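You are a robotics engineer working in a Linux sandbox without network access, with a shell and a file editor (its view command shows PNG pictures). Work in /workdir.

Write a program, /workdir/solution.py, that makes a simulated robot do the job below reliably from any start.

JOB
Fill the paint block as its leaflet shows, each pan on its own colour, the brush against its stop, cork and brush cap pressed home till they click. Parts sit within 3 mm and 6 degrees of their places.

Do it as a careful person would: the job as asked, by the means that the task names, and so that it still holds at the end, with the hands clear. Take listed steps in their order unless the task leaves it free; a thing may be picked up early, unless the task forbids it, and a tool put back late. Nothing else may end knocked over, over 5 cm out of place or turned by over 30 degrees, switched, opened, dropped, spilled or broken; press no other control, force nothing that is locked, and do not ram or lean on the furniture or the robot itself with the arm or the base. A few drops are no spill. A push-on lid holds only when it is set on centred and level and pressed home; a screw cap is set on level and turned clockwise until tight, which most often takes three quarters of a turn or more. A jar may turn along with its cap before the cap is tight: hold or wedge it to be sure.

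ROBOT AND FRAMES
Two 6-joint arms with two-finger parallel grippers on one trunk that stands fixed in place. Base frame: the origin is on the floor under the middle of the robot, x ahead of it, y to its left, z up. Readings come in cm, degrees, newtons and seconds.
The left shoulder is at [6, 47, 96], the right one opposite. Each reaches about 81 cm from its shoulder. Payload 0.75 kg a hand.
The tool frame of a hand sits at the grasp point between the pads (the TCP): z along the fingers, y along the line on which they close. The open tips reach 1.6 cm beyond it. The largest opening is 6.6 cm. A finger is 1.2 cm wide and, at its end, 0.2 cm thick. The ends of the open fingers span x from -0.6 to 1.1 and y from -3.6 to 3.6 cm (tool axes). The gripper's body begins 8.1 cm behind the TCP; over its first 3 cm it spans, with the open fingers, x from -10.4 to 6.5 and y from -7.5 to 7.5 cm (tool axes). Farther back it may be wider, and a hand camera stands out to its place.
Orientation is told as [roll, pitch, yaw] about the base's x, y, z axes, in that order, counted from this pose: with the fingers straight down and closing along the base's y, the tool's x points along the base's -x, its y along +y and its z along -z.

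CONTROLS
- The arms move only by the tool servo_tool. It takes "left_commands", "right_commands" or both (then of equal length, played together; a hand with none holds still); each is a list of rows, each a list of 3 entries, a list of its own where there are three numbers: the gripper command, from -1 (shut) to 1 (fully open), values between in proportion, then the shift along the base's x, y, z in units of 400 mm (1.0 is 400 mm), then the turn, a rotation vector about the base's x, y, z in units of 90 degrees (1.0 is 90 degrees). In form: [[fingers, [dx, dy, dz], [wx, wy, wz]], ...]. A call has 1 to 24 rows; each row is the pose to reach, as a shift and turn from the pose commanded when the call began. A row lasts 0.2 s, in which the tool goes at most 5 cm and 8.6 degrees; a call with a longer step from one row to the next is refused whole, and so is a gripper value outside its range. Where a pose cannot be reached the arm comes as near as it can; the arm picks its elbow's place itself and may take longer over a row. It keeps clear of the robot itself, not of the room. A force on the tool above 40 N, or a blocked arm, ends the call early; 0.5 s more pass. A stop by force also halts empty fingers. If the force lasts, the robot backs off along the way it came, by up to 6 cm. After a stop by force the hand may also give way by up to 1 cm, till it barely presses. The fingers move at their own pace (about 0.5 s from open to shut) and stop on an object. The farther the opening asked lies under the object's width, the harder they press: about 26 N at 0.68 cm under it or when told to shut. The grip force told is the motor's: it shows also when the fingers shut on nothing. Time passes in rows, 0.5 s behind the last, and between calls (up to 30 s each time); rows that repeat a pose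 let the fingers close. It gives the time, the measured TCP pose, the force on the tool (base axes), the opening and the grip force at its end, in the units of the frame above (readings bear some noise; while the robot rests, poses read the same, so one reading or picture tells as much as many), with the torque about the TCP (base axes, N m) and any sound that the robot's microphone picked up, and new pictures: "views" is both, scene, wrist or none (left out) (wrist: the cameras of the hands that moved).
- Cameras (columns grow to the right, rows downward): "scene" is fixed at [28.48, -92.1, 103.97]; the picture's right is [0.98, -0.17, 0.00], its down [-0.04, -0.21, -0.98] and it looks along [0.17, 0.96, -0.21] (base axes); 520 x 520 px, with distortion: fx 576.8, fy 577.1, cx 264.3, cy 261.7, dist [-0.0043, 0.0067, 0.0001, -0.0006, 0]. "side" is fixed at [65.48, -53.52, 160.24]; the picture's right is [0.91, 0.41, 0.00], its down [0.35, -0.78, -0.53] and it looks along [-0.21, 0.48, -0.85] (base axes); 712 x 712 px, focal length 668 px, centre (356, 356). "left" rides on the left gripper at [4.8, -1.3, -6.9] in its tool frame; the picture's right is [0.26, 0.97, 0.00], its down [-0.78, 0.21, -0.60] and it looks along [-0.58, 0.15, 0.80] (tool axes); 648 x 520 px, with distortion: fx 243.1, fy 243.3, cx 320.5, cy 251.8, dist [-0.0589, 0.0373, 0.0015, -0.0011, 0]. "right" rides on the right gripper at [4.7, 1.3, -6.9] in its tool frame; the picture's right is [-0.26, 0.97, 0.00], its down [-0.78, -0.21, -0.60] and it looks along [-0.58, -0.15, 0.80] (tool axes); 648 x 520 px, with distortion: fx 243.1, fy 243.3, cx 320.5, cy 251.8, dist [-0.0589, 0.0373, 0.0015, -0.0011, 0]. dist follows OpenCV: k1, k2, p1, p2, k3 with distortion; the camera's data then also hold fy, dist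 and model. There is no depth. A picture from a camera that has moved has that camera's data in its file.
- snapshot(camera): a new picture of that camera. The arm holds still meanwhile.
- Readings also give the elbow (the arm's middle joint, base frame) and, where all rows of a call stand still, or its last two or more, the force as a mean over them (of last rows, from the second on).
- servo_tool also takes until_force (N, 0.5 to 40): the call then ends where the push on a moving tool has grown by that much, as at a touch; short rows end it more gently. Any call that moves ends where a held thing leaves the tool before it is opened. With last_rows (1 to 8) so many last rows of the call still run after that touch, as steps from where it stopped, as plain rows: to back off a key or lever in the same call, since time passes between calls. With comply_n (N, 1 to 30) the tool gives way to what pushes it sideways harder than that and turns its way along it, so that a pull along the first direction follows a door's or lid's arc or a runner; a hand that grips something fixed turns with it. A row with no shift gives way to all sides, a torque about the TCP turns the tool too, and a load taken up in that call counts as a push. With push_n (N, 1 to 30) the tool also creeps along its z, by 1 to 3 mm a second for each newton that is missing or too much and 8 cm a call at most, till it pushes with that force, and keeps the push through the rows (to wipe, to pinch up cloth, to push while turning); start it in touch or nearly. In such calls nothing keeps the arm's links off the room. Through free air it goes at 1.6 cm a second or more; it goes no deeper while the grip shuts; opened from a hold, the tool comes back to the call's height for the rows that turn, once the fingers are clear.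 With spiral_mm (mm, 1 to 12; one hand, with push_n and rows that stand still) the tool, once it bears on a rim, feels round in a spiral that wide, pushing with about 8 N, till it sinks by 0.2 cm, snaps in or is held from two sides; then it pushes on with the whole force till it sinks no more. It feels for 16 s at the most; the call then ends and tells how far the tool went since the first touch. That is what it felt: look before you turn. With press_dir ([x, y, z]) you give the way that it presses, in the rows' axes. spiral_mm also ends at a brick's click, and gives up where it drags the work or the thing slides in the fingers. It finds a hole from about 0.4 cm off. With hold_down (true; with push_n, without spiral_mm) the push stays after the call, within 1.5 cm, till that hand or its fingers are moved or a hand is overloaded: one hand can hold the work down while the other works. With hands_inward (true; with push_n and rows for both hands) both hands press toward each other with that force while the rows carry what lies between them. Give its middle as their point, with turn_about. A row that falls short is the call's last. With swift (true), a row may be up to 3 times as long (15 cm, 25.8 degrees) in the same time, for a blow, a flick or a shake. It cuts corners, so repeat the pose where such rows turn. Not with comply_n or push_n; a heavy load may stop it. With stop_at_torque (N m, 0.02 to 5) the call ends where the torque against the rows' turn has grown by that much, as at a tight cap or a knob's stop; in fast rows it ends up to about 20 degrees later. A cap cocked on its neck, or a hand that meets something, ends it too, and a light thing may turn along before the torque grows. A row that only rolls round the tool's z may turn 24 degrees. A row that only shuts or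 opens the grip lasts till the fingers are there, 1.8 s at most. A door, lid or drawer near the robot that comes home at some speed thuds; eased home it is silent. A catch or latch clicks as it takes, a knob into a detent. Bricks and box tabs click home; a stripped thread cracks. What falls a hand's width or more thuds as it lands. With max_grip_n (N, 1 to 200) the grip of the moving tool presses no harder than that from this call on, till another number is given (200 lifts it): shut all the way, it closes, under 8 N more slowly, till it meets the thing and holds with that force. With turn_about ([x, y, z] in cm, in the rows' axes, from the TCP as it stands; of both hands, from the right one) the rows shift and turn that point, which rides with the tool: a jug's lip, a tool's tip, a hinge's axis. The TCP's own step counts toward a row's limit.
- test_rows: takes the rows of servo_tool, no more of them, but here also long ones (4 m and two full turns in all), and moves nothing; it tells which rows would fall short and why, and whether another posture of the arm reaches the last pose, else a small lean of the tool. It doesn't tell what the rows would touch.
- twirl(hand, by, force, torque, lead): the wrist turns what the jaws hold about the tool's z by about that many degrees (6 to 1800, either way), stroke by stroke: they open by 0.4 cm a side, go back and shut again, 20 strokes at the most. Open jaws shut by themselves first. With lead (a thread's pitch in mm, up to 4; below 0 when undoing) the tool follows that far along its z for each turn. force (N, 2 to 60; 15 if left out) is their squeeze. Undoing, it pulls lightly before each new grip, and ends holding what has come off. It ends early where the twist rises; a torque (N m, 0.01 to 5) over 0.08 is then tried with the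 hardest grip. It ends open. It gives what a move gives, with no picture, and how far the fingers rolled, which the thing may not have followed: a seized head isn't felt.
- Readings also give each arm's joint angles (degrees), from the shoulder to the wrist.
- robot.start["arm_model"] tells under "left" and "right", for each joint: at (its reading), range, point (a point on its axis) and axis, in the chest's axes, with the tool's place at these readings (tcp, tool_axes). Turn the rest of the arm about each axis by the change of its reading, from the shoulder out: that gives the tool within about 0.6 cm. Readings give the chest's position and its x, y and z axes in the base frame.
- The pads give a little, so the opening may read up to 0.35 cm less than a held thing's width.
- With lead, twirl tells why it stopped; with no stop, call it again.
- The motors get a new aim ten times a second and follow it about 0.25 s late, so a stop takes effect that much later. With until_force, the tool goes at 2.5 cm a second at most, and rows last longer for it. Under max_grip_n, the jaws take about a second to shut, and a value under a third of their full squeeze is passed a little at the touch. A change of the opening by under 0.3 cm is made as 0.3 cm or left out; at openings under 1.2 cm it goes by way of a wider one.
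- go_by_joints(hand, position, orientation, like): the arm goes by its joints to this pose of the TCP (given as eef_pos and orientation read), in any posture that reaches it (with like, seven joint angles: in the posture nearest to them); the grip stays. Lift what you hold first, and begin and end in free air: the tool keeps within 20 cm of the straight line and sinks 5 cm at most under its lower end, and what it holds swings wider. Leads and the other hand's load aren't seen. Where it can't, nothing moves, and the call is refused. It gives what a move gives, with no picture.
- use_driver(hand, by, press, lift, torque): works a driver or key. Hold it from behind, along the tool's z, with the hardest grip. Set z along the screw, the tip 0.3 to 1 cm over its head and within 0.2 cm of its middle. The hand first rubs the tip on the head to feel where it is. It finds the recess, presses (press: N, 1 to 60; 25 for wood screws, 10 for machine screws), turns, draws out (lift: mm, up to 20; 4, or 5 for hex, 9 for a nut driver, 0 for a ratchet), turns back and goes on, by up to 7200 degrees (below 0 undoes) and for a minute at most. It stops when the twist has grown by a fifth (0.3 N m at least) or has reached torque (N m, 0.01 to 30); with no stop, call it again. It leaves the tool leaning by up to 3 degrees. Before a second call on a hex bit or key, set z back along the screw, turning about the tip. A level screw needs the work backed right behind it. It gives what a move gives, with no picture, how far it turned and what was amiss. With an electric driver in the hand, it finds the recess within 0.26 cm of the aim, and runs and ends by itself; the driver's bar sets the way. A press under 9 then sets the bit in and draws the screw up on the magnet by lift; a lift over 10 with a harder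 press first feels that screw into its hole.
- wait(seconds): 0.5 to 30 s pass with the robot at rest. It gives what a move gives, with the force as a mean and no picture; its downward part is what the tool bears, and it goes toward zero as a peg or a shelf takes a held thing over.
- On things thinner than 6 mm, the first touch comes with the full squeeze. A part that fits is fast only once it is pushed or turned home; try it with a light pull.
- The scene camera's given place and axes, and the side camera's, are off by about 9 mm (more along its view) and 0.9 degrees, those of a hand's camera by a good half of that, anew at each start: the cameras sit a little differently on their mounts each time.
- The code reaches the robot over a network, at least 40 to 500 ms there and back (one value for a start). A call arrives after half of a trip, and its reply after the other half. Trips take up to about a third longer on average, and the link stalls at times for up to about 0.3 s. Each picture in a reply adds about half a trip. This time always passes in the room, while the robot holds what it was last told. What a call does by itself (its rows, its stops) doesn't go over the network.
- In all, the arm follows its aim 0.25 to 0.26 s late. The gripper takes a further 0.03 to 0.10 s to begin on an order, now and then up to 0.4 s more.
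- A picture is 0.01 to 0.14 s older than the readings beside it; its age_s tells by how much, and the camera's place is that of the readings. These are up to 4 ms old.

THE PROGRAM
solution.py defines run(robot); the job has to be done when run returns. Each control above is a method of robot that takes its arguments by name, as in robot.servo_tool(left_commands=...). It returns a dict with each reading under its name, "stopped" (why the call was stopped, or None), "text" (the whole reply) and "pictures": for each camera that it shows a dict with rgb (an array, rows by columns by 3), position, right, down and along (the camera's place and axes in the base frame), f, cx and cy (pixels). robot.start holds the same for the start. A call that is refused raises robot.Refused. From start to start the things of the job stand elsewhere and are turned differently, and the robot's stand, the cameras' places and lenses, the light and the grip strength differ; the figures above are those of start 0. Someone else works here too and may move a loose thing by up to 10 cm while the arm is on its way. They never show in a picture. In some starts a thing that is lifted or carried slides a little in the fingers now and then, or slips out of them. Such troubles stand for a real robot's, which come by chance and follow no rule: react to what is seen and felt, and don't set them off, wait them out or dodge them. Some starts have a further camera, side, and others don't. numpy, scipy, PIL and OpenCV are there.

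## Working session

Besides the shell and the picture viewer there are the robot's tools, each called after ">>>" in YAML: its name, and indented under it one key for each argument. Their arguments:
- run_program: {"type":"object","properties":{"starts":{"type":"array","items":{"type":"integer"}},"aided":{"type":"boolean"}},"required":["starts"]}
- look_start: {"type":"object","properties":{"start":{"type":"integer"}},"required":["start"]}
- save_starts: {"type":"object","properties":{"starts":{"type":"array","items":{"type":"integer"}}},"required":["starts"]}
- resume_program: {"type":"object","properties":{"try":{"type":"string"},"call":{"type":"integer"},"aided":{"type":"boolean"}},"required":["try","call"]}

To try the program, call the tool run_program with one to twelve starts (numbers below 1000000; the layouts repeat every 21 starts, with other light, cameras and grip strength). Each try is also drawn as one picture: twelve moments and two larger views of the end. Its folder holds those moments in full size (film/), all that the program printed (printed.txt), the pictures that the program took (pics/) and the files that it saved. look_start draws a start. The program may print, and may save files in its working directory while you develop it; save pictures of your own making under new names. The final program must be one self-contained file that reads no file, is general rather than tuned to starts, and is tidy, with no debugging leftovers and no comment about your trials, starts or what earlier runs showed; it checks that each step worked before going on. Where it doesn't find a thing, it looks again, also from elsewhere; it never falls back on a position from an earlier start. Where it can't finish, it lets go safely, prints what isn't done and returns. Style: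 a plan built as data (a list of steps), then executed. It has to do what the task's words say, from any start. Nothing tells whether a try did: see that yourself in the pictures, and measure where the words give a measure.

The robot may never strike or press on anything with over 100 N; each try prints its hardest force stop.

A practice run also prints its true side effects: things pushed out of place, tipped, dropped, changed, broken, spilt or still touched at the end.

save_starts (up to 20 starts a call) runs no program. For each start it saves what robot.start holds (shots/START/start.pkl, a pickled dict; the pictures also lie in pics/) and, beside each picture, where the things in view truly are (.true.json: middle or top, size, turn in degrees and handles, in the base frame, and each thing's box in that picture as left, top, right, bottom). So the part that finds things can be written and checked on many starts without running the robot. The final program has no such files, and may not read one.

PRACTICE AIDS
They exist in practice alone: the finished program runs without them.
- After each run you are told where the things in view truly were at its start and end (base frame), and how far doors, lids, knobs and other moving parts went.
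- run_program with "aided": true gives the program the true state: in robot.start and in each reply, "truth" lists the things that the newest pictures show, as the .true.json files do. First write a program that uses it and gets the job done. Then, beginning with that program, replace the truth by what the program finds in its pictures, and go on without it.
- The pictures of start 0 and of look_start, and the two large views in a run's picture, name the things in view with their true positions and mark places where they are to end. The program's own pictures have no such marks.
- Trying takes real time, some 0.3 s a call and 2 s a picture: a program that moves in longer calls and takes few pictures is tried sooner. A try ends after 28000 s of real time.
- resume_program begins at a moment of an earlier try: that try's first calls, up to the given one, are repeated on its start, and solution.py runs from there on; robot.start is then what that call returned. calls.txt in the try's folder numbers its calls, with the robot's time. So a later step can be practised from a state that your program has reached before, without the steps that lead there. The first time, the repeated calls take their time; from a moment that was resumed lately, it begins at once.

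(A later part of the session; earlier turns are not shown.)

```bash
cd /workdir; mkdir -p my; python3 -c "
import pickle,cv2,numpy as np,json,glob
for i in range(40):
    s=pickle.load(open(f'shots/{i}/start.pkl','rb'))
    th={}
    for f in glob.glob(f'shots/{i}/pics/*.true.json'):
        for t in json.load(open(f))['things']: th[t['name']]=t
    print(i,list(s['pictures']),s['left_eef_pos'],s['right_eef_pos'],s['chest position'],len(th))
    print('    ',[(n.split()[0] if 'pan' in n else n,t['centre'][:2],t['yaw']) if 'pan' not in n else (n.split()[0],t['centre'][:2]) for n,t in th.items()], th['paint block']['foot_top_z'],th['paint block']['size'])
"
```

```text
0 ['scene', 'right', 'left', 'side'] [32.01, 14.95, 105.21] [33.12, -12.0, 103.86] [0.0, 0.01, 96.01] 16
     [('paint block', [55.0, -7.1], -98.0), ('yellow', [53.0, 24.3]), ('orange', [52.5, 17.6]), ('red', [39.5, -6.5]), ('pink', [62.1, 12.1]), ('purple', [40.6, 25.5]), ('blue', [60.5, 17.3]), ('green', [55.3, 8.4]), ('brown', [40.7, 12.9]), ('black', [42.4, 19.0]), ('teal water pot', [50.3, -43.4], 66.0), ('white mixing dish', [58.3, -32.1], 167.0), ('pocket brush', [40.9, -18.4], -4.0), ('cork stopper', [39.7, -30.3], -80.0), ('brass brush cap', [52.0, -22.1], -27.0), ('brush rest', [41.1, -16.9], -94.0)] [74.0, 76.6] [20.0, 16.4, 2.6]
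1 ['scene', 'right', 'left', 'side'] [34.93, 22.99, 107.48] [34.05, -8.79, 100.2] [-0.02, 0.0, 96.0] 16
     [('paint block', [56.9, 0.5], -91.0), ('yellow', [55.4, 24.9]), ('orange', [58.1, 34.0]), ('red', [49.5, 24.0]), ('pink', [60.8, 17.5]), ('purple', [41.8, 34.5]), ('blue', [67.2, 28.4]), ('green', [39.3, 9.0]), ('brown', [43.4, 15.4]), ('black', [46.9, 32.5]), ('teal water pot', [63.7, -16.7], 148.0), ('white mixing dish', [68.2, -27.0], -29.0), ('pocket brush', [42.3, -16.7], -14.0), ('cork stopper', [43.3, -28.5], 99.0), ('brass brush cap', [51.5, -15.0], 65.0), ('brush rest', [42.7, -15.2], -104.0)] [74.0, 76.6] [20.0, 16.4, 2.6]
2 ['scene', 'right', 'left', 'side'] [35.6, 21.79, 105.75] [28.46, -4.63, 107.74] [0.0, -0.02, 95.99] 16
     [('paint block', [54.9, 2.8], -97.0), ('yellow', [64.8, 24.2]), ('orange', [58.7, 31.1]), ('red', [59.4, 16.9]), ('pink', [64.6, 17.5]), ('purple', [40.1, 30.2]), ('blue', [53.2, 27.2]), ('green', [52.2, 17.9]), ('brown', [39.8, 14.4]), ('black', [40.6, 21.2]), ('teal water pot', [41.2, 4.5], -1.0), ('white mixing dish', [54.1, -17.2], -109.0), ('pocket brush', [45.2, -17.3], 28.0), ('cork stopper', [60.9, -28.6], 19.0), ('brass brush cap', [43.7, -28.1], -133.0), ('brush rest', [44.6, -16.0], -62.0)] [74.0, 76.6] [20.0, 16.4, 2.6]
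3 ['scene', 'right', 'left', 'side'] [40.79, 30.85, 102.13] [34.2, -8.31, 101.09] [0.01, 0.01, 95.99] 16
     [('paint block', [58.6, 0.7], -89.0), ('yellow', [59.8, 15.7]), ('orange', [70.7, 32.8]), ('red', [46.3, 17.6]), ('pink', [64.5, 24.1]), ('purple', [51.2, 26.4]), ('blue', [45.9, 27.1]), ('green', [44.8, 11.4]), ('brown', [41.1, 22.3]), ('black', [51.2, 35.9]), ('teal water pot', [43.3, 4.9], 142.0), ('white mixing dish', [47.4, -30.8], 108.0), ('pocket brush', [42.0, -18.1], 12.0), ('cork stopper', [61.5, -31.4], 61.0), ('brass brush cap', [57.1, -16.9], -35.0), ('brush rest', [41.7, -16.6], -78.0)] [74.0, 76.6] [20.0, 16.4, 2.6]
4 ['scene', 'right', 'left', 'side'] [45.28, 29.33, 98.14] [33.73, -10.17, 100.21] [-0.01, -0.01, 96.02] 16
     [('paint block', [58.5, 3.7], -87.0), ('yellow', [63.5, 23.6]), ('orange', [62.1, 31.2]), ('red', [43.9, 15.6]), ('pink', [63.4, 18.0]), ('purple', [46.9, 21.5]), ('blue', [57.8, 24.5]), ('green', [52.1, 20.0]), ('brown', [44.7, 34.6]), ('black', [44.9, 26.9]), ('teal water pot', [59.5, -13.2], -162.0), ('white mixing dish', [43.0, 0.8], 124.0), ('pocket brush', [49.3, -14.7], 25.0), ('cork stopper', [63.8, -23.6], -171.0), ('brass brush cap', [40.6, -27.3], 156.0), ('brush rest', [48.7, -13.3], -65.0)] [74.0, 76.6] [20.0, 16.4, 2.6]
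5 ['scene', 'right', 'left', 'side'] [32.76, 13.01, 99.83] [32.09, -14.66, 101.09] [0.03, -0.01, 96.0] 16
     [('paint block', [59.5, -2.5], -89.0), ('yellow', [59.3, 22.0]), ('orange', [72.4, 27.2]), ('red', [41.8, -1.6]), ('pink', [61.0, 13.3]), ('purple', [40.5, 23.2]), ('blue', [53.2, 19.7]), ('green', [53.6, 11.5]), ('brown', [43.1, 8.4]), ('black', [49.1, 29.0]), ('teal water pot', [41.5, -9.5], -144.0), ('white mixing dish', [54.6, -39.8], -52.0), ('pocket brush', [56.4, -27.8], -2.0), ('cork stopper', [71.5, -29.3], -162.0), ('brass brush cap', [44.5, -32.2], -47.0), ('brush rest', [56.6, -26.4], -92.0)] [74.0, 76.6] [20.0, 16.4, 2.6]
6 ['scene', 'right', 'left', 'side'] [37.08, 19.05, 99.0] [34.03, -8.96, 98.92] [0.0, 0.0, 96.01] 16
     [('paint block', [57.5, -6.6], -92.0), ('yellow', [50.8, 16.2]), ('orange', [58.6, 23.5]), ('red', [45.3, 15.8]), ('pink', [60.4, 7.5]), ('purple', [45.6, 25.5]), ('blue', [63.7, 17.2]), ('green', [42.7, 5.9]), ('brown', [37.7, 16.5]), ('black', [53.0, 24.6]), ('teal water pot', [66.2, -36.6], -1.0), ('white mixing dish', [40.7, -10.6], 5.0), ('pocket brush', [41.1, -23.1], 9.0), ('cork stopper', [53.8, -24.4], 29.0), ('brass brush cap', [46.1, -33.2], -140.0), ('brush rest', [40.9, -21.7], -81.0)] [74.0, 76.6] [20.0, 16.4, 2.6]
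7 ['scene', 'right', 'left', 'side'] [32.05, 14.89, 102.86] [32.68, -13.25, 104.41] [0.02, 0.0, 96.0] 16
     [('paint block', [58.7, -8.3], -88.0), ('yellow', [54.1, 14.6]), ('orange', [64.6, 18.4]), ('red', [38.7, 7.5]), ('pink', [58.3, 7.7]), ('purple', [42.4, 25.3]), ('blue', [65.3, 12.3]), ('green', [49.3, 5.8]), ('brown', [41.3, 15.2]), ('black', [46.7, 17.2]), ('teal water pot', [45.3, -16.0], -71.0), ('white mixing dish', [42.2, -4.2], 63.0), ('pocket brush', [41.1, -26.3], 16.0), ('cork stopper', [53.8, -42.1], 69.0), ('brass brush cap', [52.4, -29.2], -10.0), ('brush rest', [40.7, -24.9], -74.0)] [74.0, 76.6] [20.0, 16.4, 2.6]
8 ['scene', 'right', 'left', 'side'] [32.13, 14.61, 102.86] [33.09, -12.05, 104.37] [0.01, 0.0, 96.0] 16
     [('paint block', [58.5, -10.2], -84.0), ('yellow', [48.1, 16.0]), ('orange', [65.9, 22.9]), ('red', [41.2, 6.1]), ('pink', [64.6, 5.5]), ('purple', [42.5, 24.6]), ('blue', [62.7, 16.0]), ('green', [54.9, 7.1]), ('brown', [40.6, 16.4]), ('black', [57.6, 22.4]), ('teal water pot', [57.6, -32.7], -96.0), ('white mixing dish', [41.5, -1.3], 10.0), ('pocket brush', [45.1, -16.2], 6.0), ('cork stopper', [64.8, -39.9], -114.0), ('brass brush cap', [44.5, -30.6], 0.0), ('brush rest', [45.0, -14.7], -84.0)] [74.0, 76.6] [20.0, 16.4, 2.6]
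9 ['scene', 'right', 'left', 'side'] [33.1, 12.23, 105.49] [33.55, -10.85, 102.7] [-0.01, -0.0, 96.0] 16
     [('paint block', [55.3, -6.7], -84.0), ('yellow', [45.7, 15.7]), ('orange', [63.1, 20.5]), ('red', [39.5, 7.5]), ('pink', [57.4, 9.5]), ('purple', [39.7, 24.7]), ('blue', [54.3, 17.2]), ('green', [51.4, 10.7]), ('brown', [44.8, 10.4]), ('black', [46.1, 25.8]), ('teal water pot', [46.3, -37.0], 27.0), ('white mixing dish', [40.9, -15.0], -83.0), ('pocket brush', [42.3, -25.2], -28.0), ('cork stopper', [57.4, -27.6], 106.0), ('brass brush cap', [63.7, -25.9], -136.0), ('brush rest', [43.1, -24.0], -118.0)] [74.0, 76.6] [20.0, 16.4, 2.6]
10 ['scene', 'right', 'left', 'side'] [36.74, 66.02, 98.43] [43.14, -35.25, 99.29] [0.0, -0.02, 95.99] 16
     [('paint block', [56.2, -17.0], -90.0), ('yellow', [49.1, 1.8]), ('orange', [62.2, 8.1]), ('red', [41.8, -16.4]), ('pink', [62.4, -1.4]), ('purple', [47.8, 15.6]), ('blue', [55.2, 1.6]), ('green', [42.7, -6.2]), ('brown', [44.1, 8.9]), ('black', [56.3, 12.9]), ('teal water pot', [52.8, -34.1], 2.0), ('white mixing dish', [54.3, -42.0], -128.0), ('pocket brush', [42.2, -26.1], 16.0), ('cork stopper', [62.8, -32.0], -25.0), ('brass brush cap', [51.9, -52.3], 158.0), ('rake brush paddle', [37.0, 57.0], -90.0)] [74.0, 76.6] [20.0, 16.4, 2.6]
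11 ['scene', 'right', 'left', 'side'] [37.21, 18.88, 101.01] [36.82, -19.47, 99.96] [0.01, -0.0, 96.01] 16
     [('paint block', [51.1, -7.2], 21.0), ('yellow', [53.6, 16.4]), ('orange', [58.2, 26.7]), ('red', [39.5, 12.3]), ('pink', [59.9, 7.6]), ('purple', [40.2, 26.3]), ('blue', [65.0, 12.4]), ('green', [54.0, 10.1]), ('brown', [48.6, 9.8]), ('black', [41.2, 20.5]), ('teal water pot', [61.2, -24.3], -149.0), ('white mixing dish', [60.4, -40.5], 69.0), ('pocket brush', [44.4, -26.7], 20.0), ('cork stopper', [41.8, -43.1], 150.0), ('brass brush cap', [52.1, -34.3], -51.0), ('brush rest', [43.9, -25.2], -70.0)] [74.0, 76.6] [20.0, 16.4, 2.6]
12 ['scene', 'right', 'left', 'side'] [36.56, 20.06, 103.73] [34.74, -5.56, 97.48] [0.0, -0.0, 96.01] 16
     [('paint block', [56.7, 0.1], -90.0), ('yellow', [50.6, 25.8]), ('orange', [57.3, 33.7]), ('red', [41.8, 8.6]), ('pink', [56.2, 17.5]), ('purple', [40.0, 30.4]), ('blue', [60.9, 23.0]), ('green', [47.6, 15.4]), ('brown', [42.7, 21.0]), ('black', [47.0, 32.3]), ('teal water pot', [48.1, -32.3], -158.0), ('white mixing dish', [39.0, -4.0], 52.0), ('pocket brush', [41.4, -19.8], -21.0), ('cork stopper', [59.9, -17.7], 147.0), ('brass brush cap', [50.4, -23.9], -159.0), ('brush rest', [42.0, -18.4], -111.0)] [74.0, 76.6] [20.0, 16.4, 2.6]
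13 ['scene', 'right', 'left', 'side'] [38.04, 17.1, 97.36] [31.76, -15.37, 106.23] [0.0, 0.0, 96.0] 16
     [('paint block', [56.7, -9.1], -85.0), ('yellow', [56.7, 19.9]), ('orange', [64.0, 25.3]), ('red', [44.2, 10.6]), ('pink', [64.4, 12.4]), ('purple', [43.6, 21.2]), ('blue', [44.0, 4.0]), ('green', [52.3, 12.5]), ('brown', [49.5, 7.1]), ('black', [50.4, 21.5]), ('teal water pot', [41.2, -14.9], -54.0), ('white mixing dish', [60.4, -27.6], -2.0), ('pocket brush', [42.8, -30.1], 20.0), ('cork stopper', [73.6, -33.4], -50.0), ('brass brush cap', [53.5, -24.8], -15.0), ('brush rest', [42.4, -28.7], -70.0)] [74.0, 76.6] [20.0, 16.4, 2.6]
14 ['scene', 'right', 'left', 'side'] [26.42, 11.76, 106.77] [33.67, -10.47, 102.39] [0.0, -0.01, 96.0] 16
     [('paint block', [55.7, -4.3], 177.0), ('yellow', [54.4, 23.8]), ('orange', [66.9, 29.9]), ('red', [42.8, 9.3]), ('pink', [65.9, 13.4]), ('purple', [43.2, 25.3]), ('blue', [57.1, 18.4]), ('green', [48.9, 10.4]), ('brown', [44.7, 17.9]), ('black', [63.0, 21.0]), ('teal water pot', [56.2, -36.3], 64.0), ('white mixing dish', [37.9, -10.8], 44.0), ('pocket brush', [56.7, -23.0], -35.0), ('cork stopper', [40.3, -2.7], -35.0), ('brass brush cap', [40.9, -21.0], -171.0), ('brush rest', [57.6, -21.8], -125.0)] [74.0, 76.6] [20.0, 16.4, 2.6]
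15 ['scene', 'right', 'left', 'side'] [36.44, 20.36, 104.03] [33.92, -9.46, 101.18] [0.0, -0.0, 96.0] 16
     [('paint block', [58.3, -8.7], -95.0), ('yellow', [44.9, 3.0]), ('orange', [50.6, 15.7]), ('red', [44.2, 19.0]), ('pink', [64.9, 6.2]), ('purple', [39.3, 12.7]), ('blue', [57.9, 7.3]), ('green', [51.0, 6.7]), ('brown', [55.7, 19.4]), ('black', [61.2, 24.4]), ('teal water pot', [59.4, -32.6], -70.0), ('white mixing dish', [44.4, -3.9], -54.0), ('pocket brush', [40.1, -24.3], 11.0), ('cork stopper', [53.1, -24.0], 105.0), ('brass brush cap', [46.3, -33.2], -166.0), ('brush rest', [39.9, -22.8], -79.0)] [74.0, 76.6] [20.0, 16.4, 2.6]
16 ['scene', 'right', 'left', 'side'] [33.51, 10.93, 104.22] [39.07, -24.45, 99.15] [-0.01, -0.0, 95.99] 16
     [('paint block', [58.9, -15.2], -91.0), ('yellow', [48.5, 8.9]), ('orange', [65.0, 15.7]), ('red', [45.7, -3.3]), ('pink', [53.1, 0.8]), ('purple', [42.2, 18.0]), ('blue', [55.0, 9.5]), ('green', [44.4, -9.6]), ('brown', [40.7, 9.3]), ('black', [57.0, 15.6]), ('teal water pot', [37.4, -31.5], 30.0), ('white mixing dish', [37.0, -2.7], -33.0), ('pocket brush', [44.6, -23.3], 18.0), ('cork stopper', [51.8, -43.5], 32.0), ('brass brush cap', [59.9, -37.1], -167.0), ('brush rest', [44.2, -21.8], -72.0)] [74.0, 76.6] [20.0, 16.4, 2.6]
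17 ['scene', 'right', 'left', 'side'] [43.31, 33.55, 105.58] [33.63, -10.41, 101.33] [0.0, -0.01, 96.01] 16
     [('paint block', [56.7, 0.4], -86.0), ('yellow', [51.0, 24.4]), ('orange', [68.2, 32.4]), ('red', [48.7, 18.0]), ('pink', [61.9, 20.7]), ('purple', [45.5, 34.1]), ('blue', [60.0, 26.1]), ('green', [54.3, 18.8]), ('brown', [39.9, 23.1]), ('black', [43.0, 29.0]), ('teal water pot', [59.4, -14.8], 69.0), ('white mixing dish', [42.7, 10.0], -68.0), ('pocket brush', [40.8, -16.2], -8.0), ('cork stopper', [71.2, -24.1], 111.0), ('brass brush cap', [58.6, -26.8], 103.0), ('brush rest', [41.1, -14.8], -98.0)] [74.0, 76.6] [20.0, 16.4, 2.6]
18 ['scene', 'right', 'left', 'side'] [36.67, 19.92, 97.87] [34.88, -5.12, 99.58] [0.01, 0.02, 96.0] 16
     [('paint block', [53.2, 1.8], 168.0), ('yellow', [49.1, 24.3]), ('orange', [63.8, 31.0]), ('red', [46.6, 16.6]), ('pink', [66.0, 20.1]), ('purple', [39.9, 33.9]), ('blue', [59.8, 15.7]), ('green', [54.3, 16.4]), ('brown', [41.2, 23.6]), ('black', [50.6, 30.8]), ('teal water pot', [36.6, -14.5], -57.0), ('white mixing dish', [54.3, -33.9], -172.0), ('pocket brush', [44.5, -18.1], -2.0), ('cork stopper', [60.2, -26.2], 72.0), ('brass brush cap', [59.3, -14.3], 65.0), ('brush rest', [44.6, -16.6], -92.0)] [74.0, 76.6] [20.0, 16.4, 2.6]
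19 ['scene', 'right', 'left', 'side'] [34.31, 23.89, 107.12] [28.07, -6.63, 105.09] [0.01, -0.01, 96.0] 16
     [('paint block', [51.0, -1.6], -98.0), ('yellow', [59.6, 24.1]), ('orange', [49.3, 20.4]), ('red', [42.1, 13.9]), ('pink', [57.9, 14.4]), ('purple', [43.2, 19.8]), ('blue', [54.9, 21.2]), ('green', [51.6, 14.2]), ('brown', [40.0, 27.0]), ('black', [58.8, 30.3]), ('teal water pot', [50.0, -39.1], -60.0), ('white mixing dish', [55.7, -18.4], 152.0), ('pocket brush', [41.0, -22.5], 10.0), ('cork stopper', [61.2, -34.0], 155.0), ('brass brush cap', [53.0, -27.1], -53.0), ('brush rest', [40.8, -21.0], -80.0)] [74.0, 76.6] [20.0, 16.4, 2.6]
20 ['scene', 'right', 'left', 'side'] [27.76, 8.09, 107.67] [37.62, -17.9, 97.73] [-0.01, 0.01, 96.0] 16
     [('paint block', [56.2, -7.0], -90.0), ('yellow', [45.0, 9.4]), ('orange', [57.6, 20.0]), ('red', [37.6, -7.1]), ('pink', [62.2, 9.9]), ('purple', [44.5, 20.5]), ('blue', [63.8, 17.9]), ('green', [56.0, 9.1]), ('brown', [42.2, 3.3]), ('black', [47.5, 15.0]), ('teal water pot', [66.1, -38.2], -123.0), ('white mixing dish', [60.7, -27.6], 40.0), ('pocket brush', [40.3, -21.0], -11.0), ('cork stopper', [40.6, -33.5], 60.0), ('brass brush cap', [50.4, -38.0], -146.0), ('brush rest', [40.6, -19.5], -101.0)] [74.0, 76.6] [20.0, 16.4, 2.6]
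21 ['scene', 'right', 'left', 'side'] [31.26, 16.56, 105.02] [37.16, -18.83, 101.09] [0.01, -0.0, 96.0] 16
     [('paint block', [55.0, -7.1], -98.0), ('yellow', [53.0, 24.3]), ('orange', [52.5, 17.6]), ('red', [39.5, -6.5]), ('pink', [62.1, 12.2]), ('purple', [40.6, 25.5]), ('blue', [60.5, 17.3]), ('green', [55.3, 8.5]), ('brown', [40.7, 12.9]), ('black', [42.4, 19.1]), ('teal water pot', [50.3, -43.4], 66.0), ('white mixing dish', [58.3, -32.1], 167.0), ('pocket brush', [40.9, -18.4], -4.0), ('cork stopper', [39.8, -30.3], -80.0), ('brass brush cap', [52.0, -22.1], -27.0), ('brush rest', [41.1, -16.9], -94.0)] [74.0, 76.6] [20.0, 16.4, 2.6]
22 ['scene', 'right', 'left', 'side'] [33.88, 29.63, 102.36] [34.81, -4.88, 99.09] [0.01, -0.0, 96.0] 16
     [('paint block', [56.9, 0.4], -91.0), ('yellow', [55.4, 24.9]), ('orange', [58.1, 34.0]), ('red', [49.6, 23.9]), ('pink', [60.8, 17.4]), ('purple', [41.8, 34.5]), ('blue', [67.2, 28.4]), ('green', [39.3, 9.0]), ('brown', [43.4, 15.4]), ('black', [46.9, 32.5]), ('teal water pot', [63.7, -16.7], 148.0), ('white mixing dish', [68.2, -27.1], -29.0), ('pocket brush', [42.3, -16.7], -14.0), ('cork stopper', [43.3, -28.5], 99.0), ('brass brush cap', [51.5, -15.1], 65.0), ('brush rest', [42.7, -15.3], -104.0)] [74.0, 76.6] [20.0, 16.4, 2.6]
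23 ['scene', 'right', 'left', 'side'] [39.43, 28.7, 105.64] [39.64, -12.59, 95.04] [-0.0, -0.01, 96.0] 16
     [('paint block', [54.9, 2.8], -97.0), ('yellow', [64.8, 24.2]), ('orange', [58.7, 31.1]), ('red', [59.4, 16.9]), ('pink', [64.6, 17.5]), ('purple', [40.1, 30.2]), ('blue', [53.2, 27.2]), ('green', [52.2, 17.9]), ('brown', [39.8, 14.4]), ('black', [40.6, 21.2]), ('teal water pot', [41.2, 4.5], -1.0), ('white mixing dish', [54.1, -17.2], -109.0), ('pocket brush', [45.2, -17.3], 28.0), ('cork stopper', [60.9, -28.6], 19.0), ('brass brush cap', [43.7, -28.1], -133.0), ('brush rest', [44.6, -16.0], -62.0)] [74.0, 76.6] [20.0, 16.4, 2.6]
24 ['scene', 'right', 'left', 'side'] [39.58, 31.94, 107.81] [34.95, -4.45, 101.03] [0.0, -0.02, 96.0] 16
     [('paint block', [58.6, 0.7], -89.0), ('yellow', [59.8, 15.7]), ('orange', [70.7, 32.8]), ('red', [46.3, 17.6]), ('pink', [64.5, 24.1]), ('purple', [51.2, 26.4]), ('blue', [45.9, 27.1]), ('green', [44.8, 11.4]), ('brown', [41.1, 22.3]), ('black', [51.2, 35.9]), ('teal water pot', [43.3, 4.9], 142.0), ('white mixing dish', [47.4, -30.8], 108.0), ('pocket brush', [42.0, -18.1], 12.0), ('cork stopper', [61.5, -31.4], 61.0), ('brass brush cap', [57.1, -16.9], -35.0), ('brush rest', [41.7, -16.6], -78.0)] [74.0, 76.6] [20.0, 16.4, 2.6]
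25 ['scene', 'right', 'left', 'side'] [42.27, 29.33, 102.12] [27.94, -6.98, 105.32] [-0.01, 0.01, 95.98] 16
     [('paint block', [58.5, 3.7], -87.0), ('yellow', [63.5, 23.6]), ('orange', [62.1, 31.2]), ('red', [43.9, 15.6]), ('pink', [63.4, 18.0]), ('purple', [46.9, 21.5]), ('blue', [57.8, 24.5]), ('green', [52.1, 20.0]), ('brown', [44.7, 34.6]), ('black', [44.9, 26.9]), ('teal water pot', [59.5, -13.2], -162.0), ('white mixing dish', [43.0, 0.8], 124.0), ('pocket brush', [49.3, -14.7], 25.0), ('cork stopper', [63.8, -23.6], -171.0), ('brass brush cap', [40.6, -27.3], 156.0), ('brush rest', [48.7, -13.3], -65.0)] [74.0, 76.6] [20.0, 16.4, 2.6]
26 ['scene', 'right', 'left', 'side'] [32.69, 13.31, 102.53] [27.78, -7.62, 106.4] [-0.01, -0.02, 95.98] 15
     [('paint block', [59.5, -2.5], -89.0), ('yellow', [59.3, 22.0]), ('orange', [72.4, 27.2]), ('red', [41.8, -1.6]), ('pink', [61.0, 13.3]), ('purple', [40.5, 23.2]), ('blue', [53.2, 19.7]), ('green', [53.6, 11.5]), ('brown', [43.1, 8.4]), ('black', [49.1, 29.0]), ('teal water pot', [41.5, -9.5], -144.0), ('white mixing dish', [54.6, -39.8], -52.0), ('pocket brush', [56.4, -27.8], -2.0), ('cork stopper', [71.5, -29.3], -162.0), ('brass brush cap', [44.5, -32.2], -47.0)] [74.0, 76.6] [20.0, 16.4, 2.6]
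27 ['scene', 'right', 'left', 'side'] [36.44, 20.27, 99.18] [32.59, -13.48, 103.79] [-0.01, 0.01, 96.01] 16
     [('paint block', [57.5, -6.7], -92.0), ('yellow', [50.8, 16.2]), ('orange', [58.7, 23.4]), ('red', [45.3, 15.7]), ('pink', [60.4, 7.5]), ('purple', [45.7, 25.4]), ('blue', [63.7, 17.2]), ('green', [42.7, 5.8]), ('brown', [37.7, 16.4]), ('black', [53.0, 24.6]), ('teal water pot', [66.2, -36.7], -1.0), ('white mixing dish', [40.7, -10.6], 5.0), ('pocket brush', [41.0, -23.2], 9.0), ('cork stopper', [53.8, -24.4], 29.0), ('brass brush cap', [46.1, -33.2], -140.0), ('brush rest', [40.9, -21.7], -81.0)] [74.0, 76.6] [20.0, 16.4, 2.6]
28 ['scene', 'right', 'left', 'side'] [32.82, 71.14, 97.54] [32.12, -14.67, 104.1] [0.01, -0.01, 96.01] 16
     [('paint block', [58.7, -8.3], -88.0), ('yellow', [54.1, 14.6]), ('orange', [64.6, 18.4]), ('red', [38.7, 7.5]), ('pink', [58.3, 7.7]), ('purple', [42.4, 25.3]), ('blue', [65.3, 12.3]), ('green', [49.3, 5.8]), ('brown', [41.3, 15.2]), ('black', [46.7, 17.2]), ('teal water pot', [45.3, -16.0], -71.0), ('white mixing dish', [42.2, -4.2], 63.0), ('pocket brush', [41.1, -26.3], 16.0), ('cork stopper', [53.8, -42.1], 69.0), ('brass brush cap', [52.4, -29.2], -10.0), ('rake brush paddle', [37.0, 67.0], -90.0)] [74.0, 76.6] [20.0, 16.4, 2.6]
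29 ['scene', 'right', 'left', 'side'] [32.55, 13.71, 104.75] [31.84, -15.15, 103.93] [-0.01, 0.01, 95.99] 16
     [('paint block', [58.5, -10.2], -84.0), ('yellow', [48.1, 16.0]), ('orange', [65.9, 22.9]), ('red', [41.2, 6.1]), ('pink', [64.6, 5.5]), ('purple', [42.5, 24.6]), ('blue', [62.7, 16.0]), ('green', [54.9, 7.1]), ('brown', [40.6, 16.4]), ('black', [57.6, 22.4]), ('teal water pot', [57.6, -32.7], -96.0), ('white mixing dish', [41.5, -1.3], 10.0), ('pocket brush', [45.1, -16.2], 6.0), ('cork stopper', [64.8, -39.9], -114.0), ('brass brush cap', [44.5, -30.6], 0.0), ('brush rest', [45.0, -14.7], -84.0)] [74.0, 76.6] [20.0, 16.4, 2.6]
30 ['scene', 'right', 'left', 'side'] [36.1, 20.93, 104.35] [27.41, -8.97, 106.27] [-0.0, -0.01, 96.01] 16
     [('paint block', [55.3, -6.7], -84.0), ('yellow', [45.7, 15.7]), ('orange', [63.1, 20.5]), ('red', [39.5, 7.5]), ('pink', [57.4, 9.5]), ('purple', [39.7, 24.7]), ('blue', [54.4, 17.1]), ('green', [51.4, 10.7]), ('brown', [44.8, 10.4]), ('black', [46.2, 25.8]), ('teal water pot', [46.3, -37.0], 27.0), ('white mixing dish', [40.9, -15.0], -83.0), ('pocket brush', [42.3, -25.3], -28.0), ('cork stopper', [57.3, -27.7], 106.0), ('brass brush cap', [63.7, -25.9], -136.0), ('pine needle quill', [35.8, 44.3], 0.0)] [74.0, 76.6] [20.0, 16.4, 2.6]
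31 ['scene', 'right', 'left', 'side'] [33.94, 9.43, 97.62] [42.1, -31.79, 98.74] [0.0, 0.0, 96.01] 16
     [('paint block', [56.2, -17.0], -90.0), ('yellow', [49.1, 1.8]), ('orange', [62.2, 8.1]), ('red', [41.8, -16.4]), ('pink', [62.4, -1.4]), ('purple', [47.8, 15.6]), ('blue', [55.2, 1.6]), ('green', [42.7, -6.2]), ('brown', [44.1, 8.9]), ('black', [56.3, 12.9]), ('teal water pot', [52.8, -34.1], 2.0), ('white mixing dish', [54.3, -42.0], -128.0), ('pocket brush', [42.2, -26.1], 16.0), ('cork stopper', [62.8, -32.0], -25.0), ('brass brush cap', [51.9, -52.3], 158.0), ('brush rest', [41.9, -24.6], -74.0)] [74.0, 76.6] [20.0, 16.4, 2.6]
32 ['scene', 'right', 'left', 'side'] [32.42, 13.95, 104.31] [31.3, -16.3, 106.56] [0.01, -0.01, 96.0] 16
     [('paint block', [51.1, -7.2], 21.0), ('yellow', [53.6, 16.4]), ('orange', [58.2, 26.7]), ('red', [39.5, 12.3]), ('pink', [59.9, 7.6]), ('purple', [40.2, 26.3]), ('blue', [65.0, 12.4]), ('green', [54.0, 10.1]), ('brown', [48.6, 9.8]), ('black', [41.2, 20.5]), ('teal water pot', [61.2, -24.3], -149.0), ('white mixing dish', [60.4, -40.5], 69.0), ('pocket brush', [44.4, -26.7], 20.0), ('cork stopper', [41.8, -43.1], 150.0), ('brass brush cap', [52.1, -34.3], -51.0), ('brush rest', [43.9, -25.2], -70.0)] [74.0, 76.6] [20.0, 16.4, 2.6]
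33 ['scene', 'right', 'left', 'side'] [37.13, 18.91, 98.97] [34.75, -5.52, 98.5] [-0.0, 0.0, 96.01] 16
     [('paint block', [56.7, 0.1], -90.0), ('yellow', [50.6, 25.8]), ('orange', [57.3, 33.7]), ('red', [41.8, 8.6]), ('pink', [56.2, 17.5]), ('purple', [40.0, 30.4]), ('blue', [60.9, 23.0]), ('green', [47.6, 15.4]), ('brown', [42.7, 21.0]), ('black', [47.0, 32.3]), ('teal water pot', [48.1, -32.3], -158.0), ('white mixing dish', [39.0, -4.0], 52.0), ('pocket brush', [41.4, -19.8], -21.0), ('cork stopper', [59.9, -17.7], 147.0), ('brass brush cap', [50.4, -23.9], -159.0), ('brush rest', [42.0, -18.4], -111.0)] [74.0, 76.6] [20.0, 16.4, 2.6]
34 ['scene', 'right', 'left', 'side'] [32.18, 14.59, 104.86] [31.49, -15.9, 103.36] [-0.02, -0.01, 95.99] 16
     [('paint block', [56.7, -9.1], -85.0), ('yellow', [56.7, 19.9]), ('orange', [64.0, 25.3]), ('red', [44.2, 10.6]), ('pink', [64.4, 12.4]), ('purple', [43.6, 21.2]), ('blue', [44.0, 4.0]), ('green', [52.3, 12.5]), ('brown', [49.5, 7.1]), ('black', [50.4, 21.5]), ('teal water pot', [41.2, -14.9], -54.0), ('white mixing dish', [60.4, -27.6], -2.0), ('pocket brush', [42.8, -30.1], 20.0), ('cork stopper', [73.6, -33.4], -50.0), ('brass brush cap', [53.5, -24.8], -15.0), ('brush rest', [42.4, -28.7], -70.0)] [74.0, 76.6] [20.0, 16.4, 2.6]
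35 ['scene', 'right', 'left', 'side'] [32.99, 12.51, 98.74] [27.9, -7.41, 105.38] [-0.01, -0.01, 96.0] 16
     [('paint block', [55.7, -4.3], 177.0), ('yellow', [54.4, 23.8]), ('orange', [66.9, 29.9]), ('red', [42.8, 9.3]), ('pink', [65.9, 13.4]), ('purple', [43.2, 25.3]), ('blue', [57.1, 18.4]), ('green', [48.9, 10.4]), ('brown', [44.7, 17.9]), ('black', [63.0, 21.0]), ('teal water pot', [56.2, -36.3], 64.0), ('white mixing dish', [37.9, -10.8], 44.0), ('pocket brush', [56.7, -23.0], -35.0), ('cork stopper', [40.3, -2.7], -35.0), ('brass brush cap', [40.9, -21.0], -171.0), ('flax quill', [32.2, 49.4], 180.0)] [74.0, 76.6] [20.0, 16.4, 2.6]
36 ['scene', 'right', 'left', 'side'] [40.24, 18.19, 97.79] [27.63, -8.22, 106.25] [0.01, -0.01, 96.02] 16
     [('paint block', [58.3, -8.7], -95.0), ('yellow', [44.9, 3.0]), ('orange', [50.6, 15.7]), ('red', [44.2, 19.0]), ('pink', [64.9, 6.1]), ('purple', [39.3, 12.7]), ('blue', [57.9, 7.3]), ('green', [51.0, 6.7]), ('brown', [55.7, 19.4]), ('black', [61.2, 24.4]), ('teal water pot', [59.4, -32.6], -70.0), ('white mixing dish', [44.4, -3.9], -54.0), ('pocket brush', [40.1, -24.3], 11.0), ('cork stopper', [53.1, -24.0], 105.0), ('brass brush cap', [46.3, -33.2], -166.0), ('iris leaf quill', [39.6, 44.3], 0.0)] [74.0, 76.6] [20.0, 16.4, 2.6]
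37 ['scene', 'right', 'left', 'side'] [27.17, 9.67, 105.54] [39.14, -26.25, 98.02] [0.01, 0.01, 96.0] 16
     [('paint block', [58.9, -15.2], -91.0), ('yellow', [48.5, 8.9]), ('orange', [65.0, 15.7]), ('red', [45.7, -3.3]), ('pink', [53.1, 0.8]), ('purple', [42.2, 18.0]), ('blue', [55.0, 9.5]), ('green', [44.4, -9.6]), ('brown', [40.7, 9.3]), ('black', [57.0, 15.6]), ('teal water pot', [37.4, -31.5], 30.0), ('white mixing dish', [37.0, -2.7], -33.0), ('pocket brush', [44.6, -23.3], 18.0), ('cork stopper', [51.8, -43.5], 32.0), ('brass brush cap', [59.9, -37.1], -167.0), ('brush rest', [44.2, -21.8], -72.0)] [74.0, 76.6] [20.0, 16.4, 2.6]
38 ['scene', 'right', 'left', 'side'] [46.05, 35.33, 99.34] [34.07, -8.99, 102.32] [-0.01, 0.01, 96.0] 16
     [('paint block', [56.7, 0.4], -86.0), ('yellow', [51.0, 24.3]), ('orange', [68.2, 32.4]), ('red', [48.7, 18.0]), ('pink', [61.9, 20.7]), ('purple', [45.5, 34.1]), ('blue', [60.0, 26.1]), ('green', [54.3, 18.8]), ('brown', [39.9, 23.0]), ('black', [43.0, 29.0]), ('teal water pot', [59.4, -14.8], 69.0), ('white mixing dish', [42.7, 10.0], -68.0), ('pocket brush', [40.8, -16.3], -8.0), ('cork stopper', [71.2, -24.2], 111.0), ('brass brush cap', [58.6, -26.9], 103.0), ('brush rest', [41.1, -14.8], -98.0)] [74.0, 76.6] [20.0, 16.4, 2.6]
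39 ['scene', 'right', 'left', 'side'] [34.29, 23.89, 107.01] [27.98, -7.1, 107.13] [0.01, -0.01, 96.02] 16
     [('paint block', [53.2, 1.8], 168.0), ('yellow', [49.1, 24.3]), ('orange', [63.8, 31.0]), ('red', [46.6, 16.6]), ('pink', [66.0, 20.1]), ('purple', [39.9, 33.9]), ('blue', [59.8, 15.7]), ('green', [54.3, 16.4]), ('brown', [41.2, 23.6]), ('black', [50.6, 30.8]), ('teal water pot', [36.6, -14.5], -57.0), ('white mixing dish', [54.3, -33.9], -172.0), ('pocket brush', [44.5, -18.1], -2.0), ('cork stopper', [60.2, -26.2], 72.0), ('brass brush cap', [59.3, -14.3], 65.0), ('brush rest', [44.6, -16.6], -92.0)] [74.0, 76.6] [20.0, 16.4, 2.6]
```

```bash
cd /workdir; python3 -c "
import pickle,cv2,numpy as np
s=pickle.load(open('shots/0/start.pkl','rb'))
p=s['pictures']
im=p['side']['rgb'][230:660,230:712]
cv2.imwrite('my/a.png',cv2.resize(im[:,:,::-1],None,fx=3,fy=3,interpolation=cv2.INTER_CUBIC))
im=p['right']['rgb'][270:460,280:520][::-1,::-1]
cv2.imwrite('my/b.png',cv2.resize(im[:,:,::-1],None,fx=5,fy=5,interpolation=cv2.INTER_CUBIC))
"
```

```text
(no output)
```

View /workdir/my/a.png

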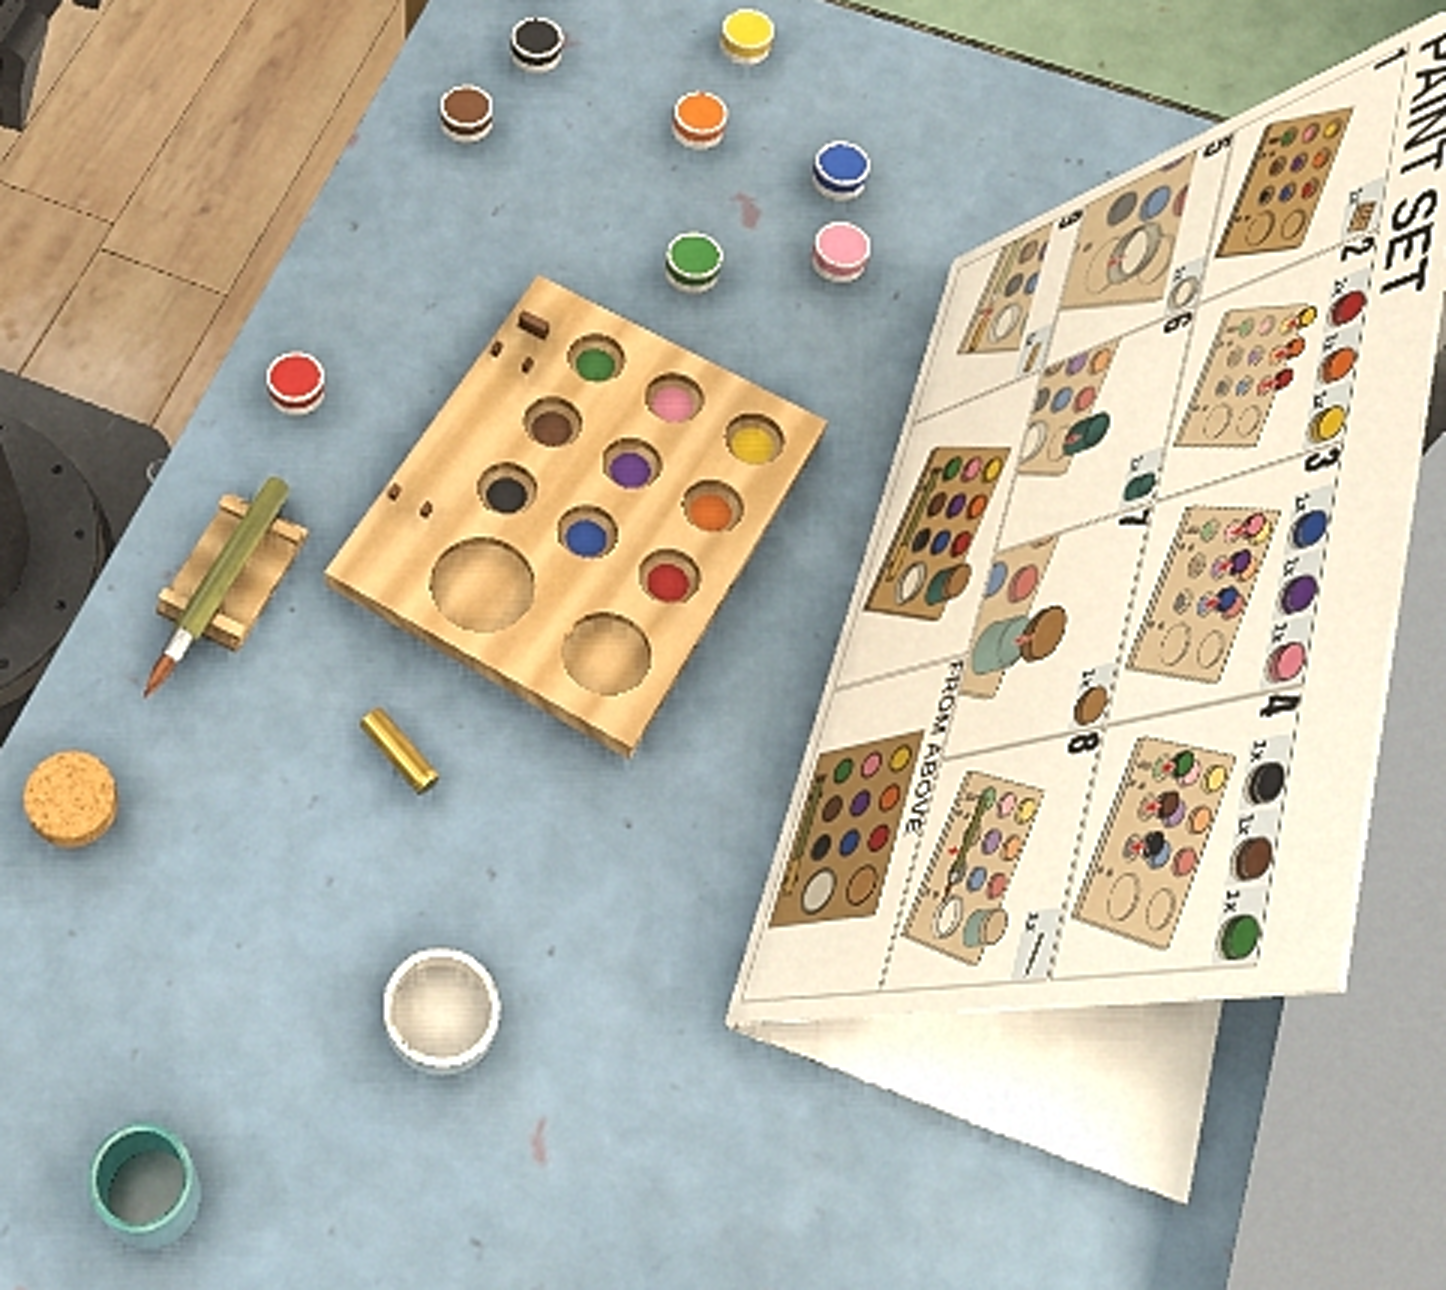

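View /workdir/my/b.png

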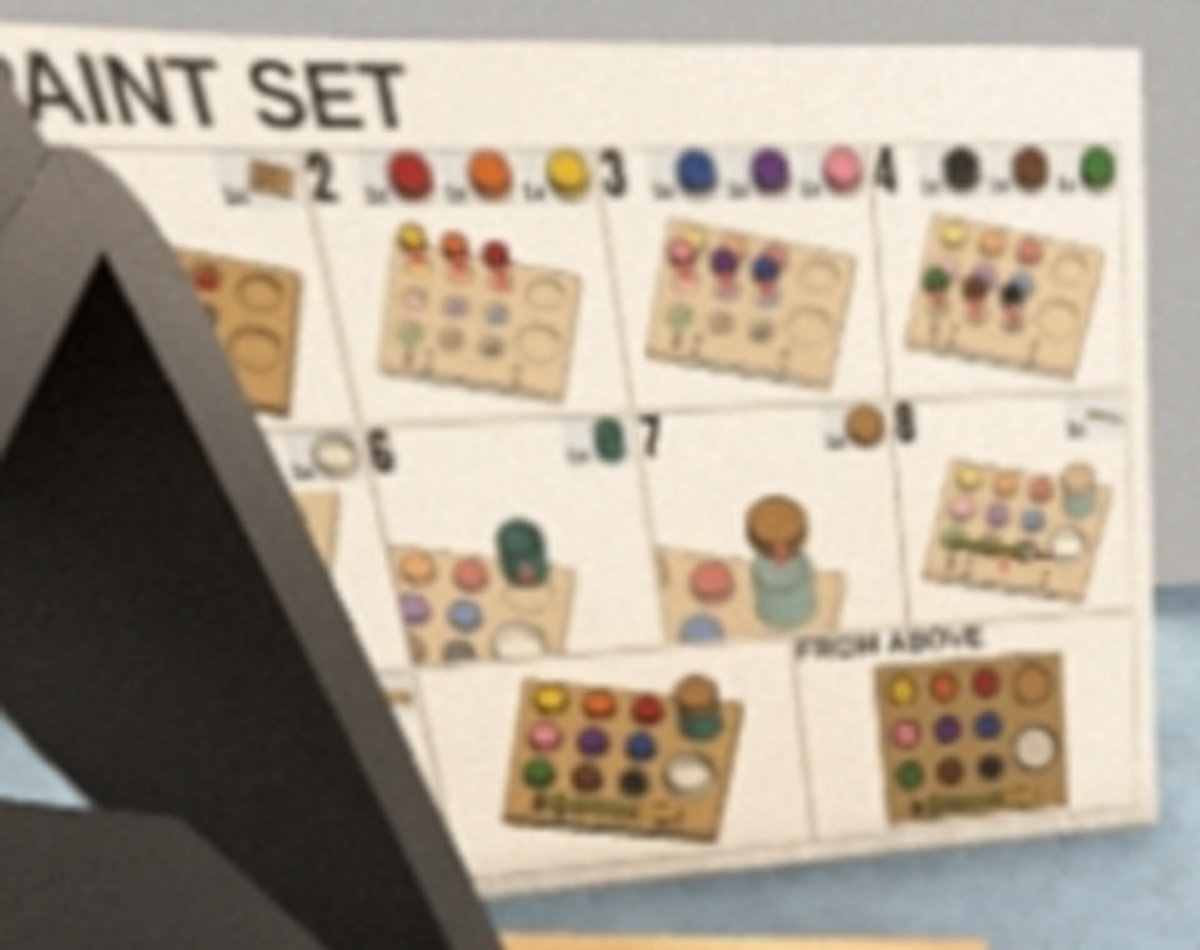

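```bash
cd /workdir; python3 -c "
import pickle,cv2,numpy as np
for k,rng in enumerate([range(0,9),range(9,18),range(18,27)]):
    ims=[]
    for i in rng:
        s=pickle.load(open(f'shots/{i}/start.pkl','rb'))
        im=s['pictures']['side']['rgb'][:,:,::-1].copy()
        cv2.putText(im,str(i),(10,40),0,1.3,(0,0,255),3)
        ims.append(cv2.resize(im,(600,600),interpolation=cv2.INTER_AREA))
    cv2.imwrite(f'my/side{k}.png',np.vstack([np.hstack(ims[j:j+3]) for j in (0,3,6)]))
for i in range(40):
    s=pickle.load(open(f'shots/{i}/start.pkl','rb'))
    print(i,[(c,p['rgb'].shape[:2],p['f'],list(np.round(p['position']))) for c,p in s['pictures'].items() if c in('scene','side')],s['pictures']['left']['f'],s['pictures']['left']['rgb'].shape)
" | sed 's/np.float64//g'
```

```text
0 [('scene', (520, 520), 576.8, [(28.0), (-92.0), (104.0)]), ('side', (712, 712), 668.0, [(65.0), (-54.0), (160.0)])] 243.1 (520, 648, 3)
1 [('scene', (520, 520), 673.3, [(-2.0), (72.0), (116.0)]), ('side', (712, 712), 777.5, [(68.0), (-72.0), (134.0)])] 243.1 (520, 648, 3)
2 [('scene', (520, 520), 533.6, [(27.0), (83.0), (107.0)]), ('side', (712, 712), 805.2, [(30.0), (-56.0), (155.0)])] 243.1 (520, 648, 3)
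3 [('scene', (520, 520), 695.1, [(14.0), (111.0), (134.0)]), ('side', (712, 712), 718.9, [(66.0), (-68.0), (140.0)])] 243.1 (520, 648, 3)
4 [('scene', (520, 520), 515.9, [(11.0), (-71.0), (111.0)]), ('side', (712, 712), 712.6, [(81.0), (68.0), (133.0)])] 243.1 (520, 648, 3)
5 [('scene', (520, 520), 523.1, [(11.0), (-83.0), (122.0)]), ('side', (712, 712), 717.0, [(63.0), (48.0), (162.0)])] 243.1 (520, 648, 3)
6 [('scene', (520, 520), 695.1, [(-7.0), (-114.0), (114.0)]), ('side', (712, 712), 734.2, [(60.0), (-69.0), (149.0)])] 243.1 (520, 648, 3)
7 [('scene', (520, 520), 515.3, [(26.0), (74.0), (111.0)]), ('side', (712, 712), 821.9, [(26.0), (-74.0), (145.0)])] 243.1 (520, 648, 3)
8 [('scene', (520, 520), 695.1, [(16.0), (112.0), (110.0)]), ('side', (712, 712), 932.3, [(8.0), (-75.0), (140.0)])] 243.1 (520, 648, 3)
9 [('scene', (520, 520), 645.2, [(5.0), (63.0), (118.0)]), ('side', (712, 712), 763.9, [(25.0), (-64.0), (149.0)])] 243.1 (520, 648, 3)
10 [('scene', (520, 520), 695.1, [(13.0), (-131.0), (117.0)]), ('side', (712, 712), 954.0, [(-19.0), (75.0), (200.0)])] 243.1 (520, 648, 3)
11 [('scene', (520, 520), 615.0, [(1.0), (-86.0), (106.0)]), ('side', (712, 712), 657.1, [(66.0), (45.0), (158.0)])] 243.1 (520, 648, 3)
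12 [('scene', (520, 520), 607.5, [(14.0), (-77.0), (108.0)]), ('side', (712, 712), 978.1, [(-7.0), (126.0), (177.0)])] 243.1 (520, 648, 3)
13 [('scene', (520, 520), 488.1, [(26.0), (-88.0), (116.0)]), ('side', (712, 712), 978.1, [(-0.0), (-125.0), (194.0)])] 243.1 (520, 648, 3)
14 [('scene', (520, 520), 593.2, [(21.0), (-87.0), (109.0)]), ('side', (712, 712), 951.7, [(16.0), (63.0), (144.0)])] 243.1 (520, 648, 3)
15 [('scene', (520, 520), 695.1, [(-10.0), (-106.0), (111.0)]), ('side', (712, 712), 978.1, [(7.0), (90.0), (151.0)])] 243.1 (520, 648, 3)
16 [('scene', (520, 520), 574.1, [(14.0), (60.0), (116.0)]), ('side', (712, 712), 748.6, [(70.0), (-74.0), (143.0)])] 243.1 (520, 648, 3)
17 [('scene', (520, 520), 578.6, [(13.0), (81.0), (118.0)]), ('side', (712, 712), 978.1, [(63.0), (104.0), (161.0)])] 243.1 (520, 648, 3)
18 [('scene', (520, 520), 582.2, [(23.0), (-82.0), (106.0)]), ('side', (712, 712), 673.0, [(55.0), (-54.0), (157.0)])] 243.1 (520, 648, 3)
19 [('scene', (520, 520), 554.5, [(8.0), (68.0), (127.0)]), ('side', (712, 712), 757.8, [(12.0), (-61.0), (153.0)])] 243.1 (520, 648, 3)
20 [('scene', (520, 520), 512.0, [(19.0), (70.0), (124.0)]), ('side', (712, 712), 813.7, [(61.0), (-82.0), (138.0)])] 243.1 (520, 648, 3)
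21 [('scene', (520, 520), 574.2, [(19.0), (-89.0), (107.0)]), ('side', (712, 712), 742.2, [(23.0), (62.0), (133.0)])] 243.1 (520, 648, 3)
22 [('scene', (520, 520), 695.1, [(-14.0), (104.0), (127.0)]), ('side', (712, 712), 818.9, [(27.0), (-68.0), (141.0)])] 243.1 (520, 648, 3)
23 [('scene', (520, 520), 534.5, [(27.0), (82.0), (111.0)]), ('side', (712, 712), 702.1, [(11.0), (-39.0), (161.0)])] 243.1 (520, 648, 3)
24 [('scene', (520, 520), 518.7, [(25.0), (83.0), (113.0)]), ('side', (712, 712), 679.4, [(53.0), (-57.0), (155.0)])] 243.1 (520, 648, 3)
25 [('scene', (520, 520), 547.2, [(22.0), (-72.0), (122.0)]), ('side', (712, 712), 721.8, [(70.0), (65.0), (144.0)])] 243.1 (520, 648, 3)
26 [('scene', (520, 520), 521.9, [(8.0), (-83.0), (119.0)]), ('side', (712, 712), 757.7, [(29.0), (54.0), (157.0)])] 243.1 (520, 648, 3)
27 [('scene', (520, 520), 547.6, [(27.0), (-86.0), (119.0)]), ('side', (712, 712), 750.7, [(74.0), (45.0), (156.0)])] 243.1 (520, 648, 3)
28 [('scene', (520, 520), 564.6, [(25.0), (-86.0), (124.0)]), ('side', (712, 712), 744.7, [(3.0), (63.0), (177.0)])] 243.1 (520, 648, 3)
29 [('scene', (520, 520), 695.1, [(4.0), (102.0), (136.0)]), ('side', (712, 712), 702.2, [(64.0), (-65.0), (158.0)])] 243.1 (520, 648, 3)
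30 [('scene', (520, 520), 527.5, [(20.0), (70.0), (115.0)]), ('side', (712, 712), 978.1, [(7.0), (-74.0), (182.0)])] 243.1 (520, 648, 3)
31 [('scene', (520, 520), 695.1, [(8.0), (57.0), (113.0)]), ('side', (712, 712), 840.9, [(80.0), (27.0), (153.0)])] 243.1 (520, 648, 3)
32 [('scene', (520, 520), 563.9, [(27.0), (-92.0), (120.0)]), ('side', (712, 712), 798.3, [(20.0), (39.0), (164.0)])] 243.1 (520, 648, 3)
33 [('scene', (520, 520), 606.4, [(27.0), (-77.0), (123.0)]), ('side', (712, 712), 689.0, [(73.0), (-43.0), (158.0)])] 243.1 (520, 648, 3)
34 [('scene', (520, 520), 695.1, [(-12.0), (98.0), (130.0)]), ('side', (712, 712), 899.4, [(36.0), (63.0), (149.0)])] 243.1 (520, 648, 3)
35 [('scene', (520, 520), 649.1, [(6.0), (-76.0), (126.0)]), ('side', (712, 712), 783.9, [(26.0), (70.0), (138.0)])] 243.1 (520, 648, 3)
36 [('scene', (520, 520), 606.0, [(3.0), (-68.0), (122.0)]), ('side', (712, 712), 978.1, [(17.0), (-68.0), (186.0)])] 243.1 (520, 648, 3)
37 [('scene', (520, 520), 615.1, [(11.0), (55.0), (126.0)]), ('side', (712, 712), 799.5, [(60.0), (36.0), (158.0)])] 243.1 (520, 648, 3)
38 [('scene', (520, 520), 493.5, [(22.0), (-80.0), (107.0)]), ('side', (712, 712), 739.4, [(74.0), (-59.0), (147.0)])] 243.1 (520, 648, 3)
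39 [('scene', (520, 520), 586.4, [(16.0), (79.0), (106.0)]), ('side', (712, 712), 714.2, [(61.0), (-68.0), (141.0)])] 243.1 (520, 648, 3)
```

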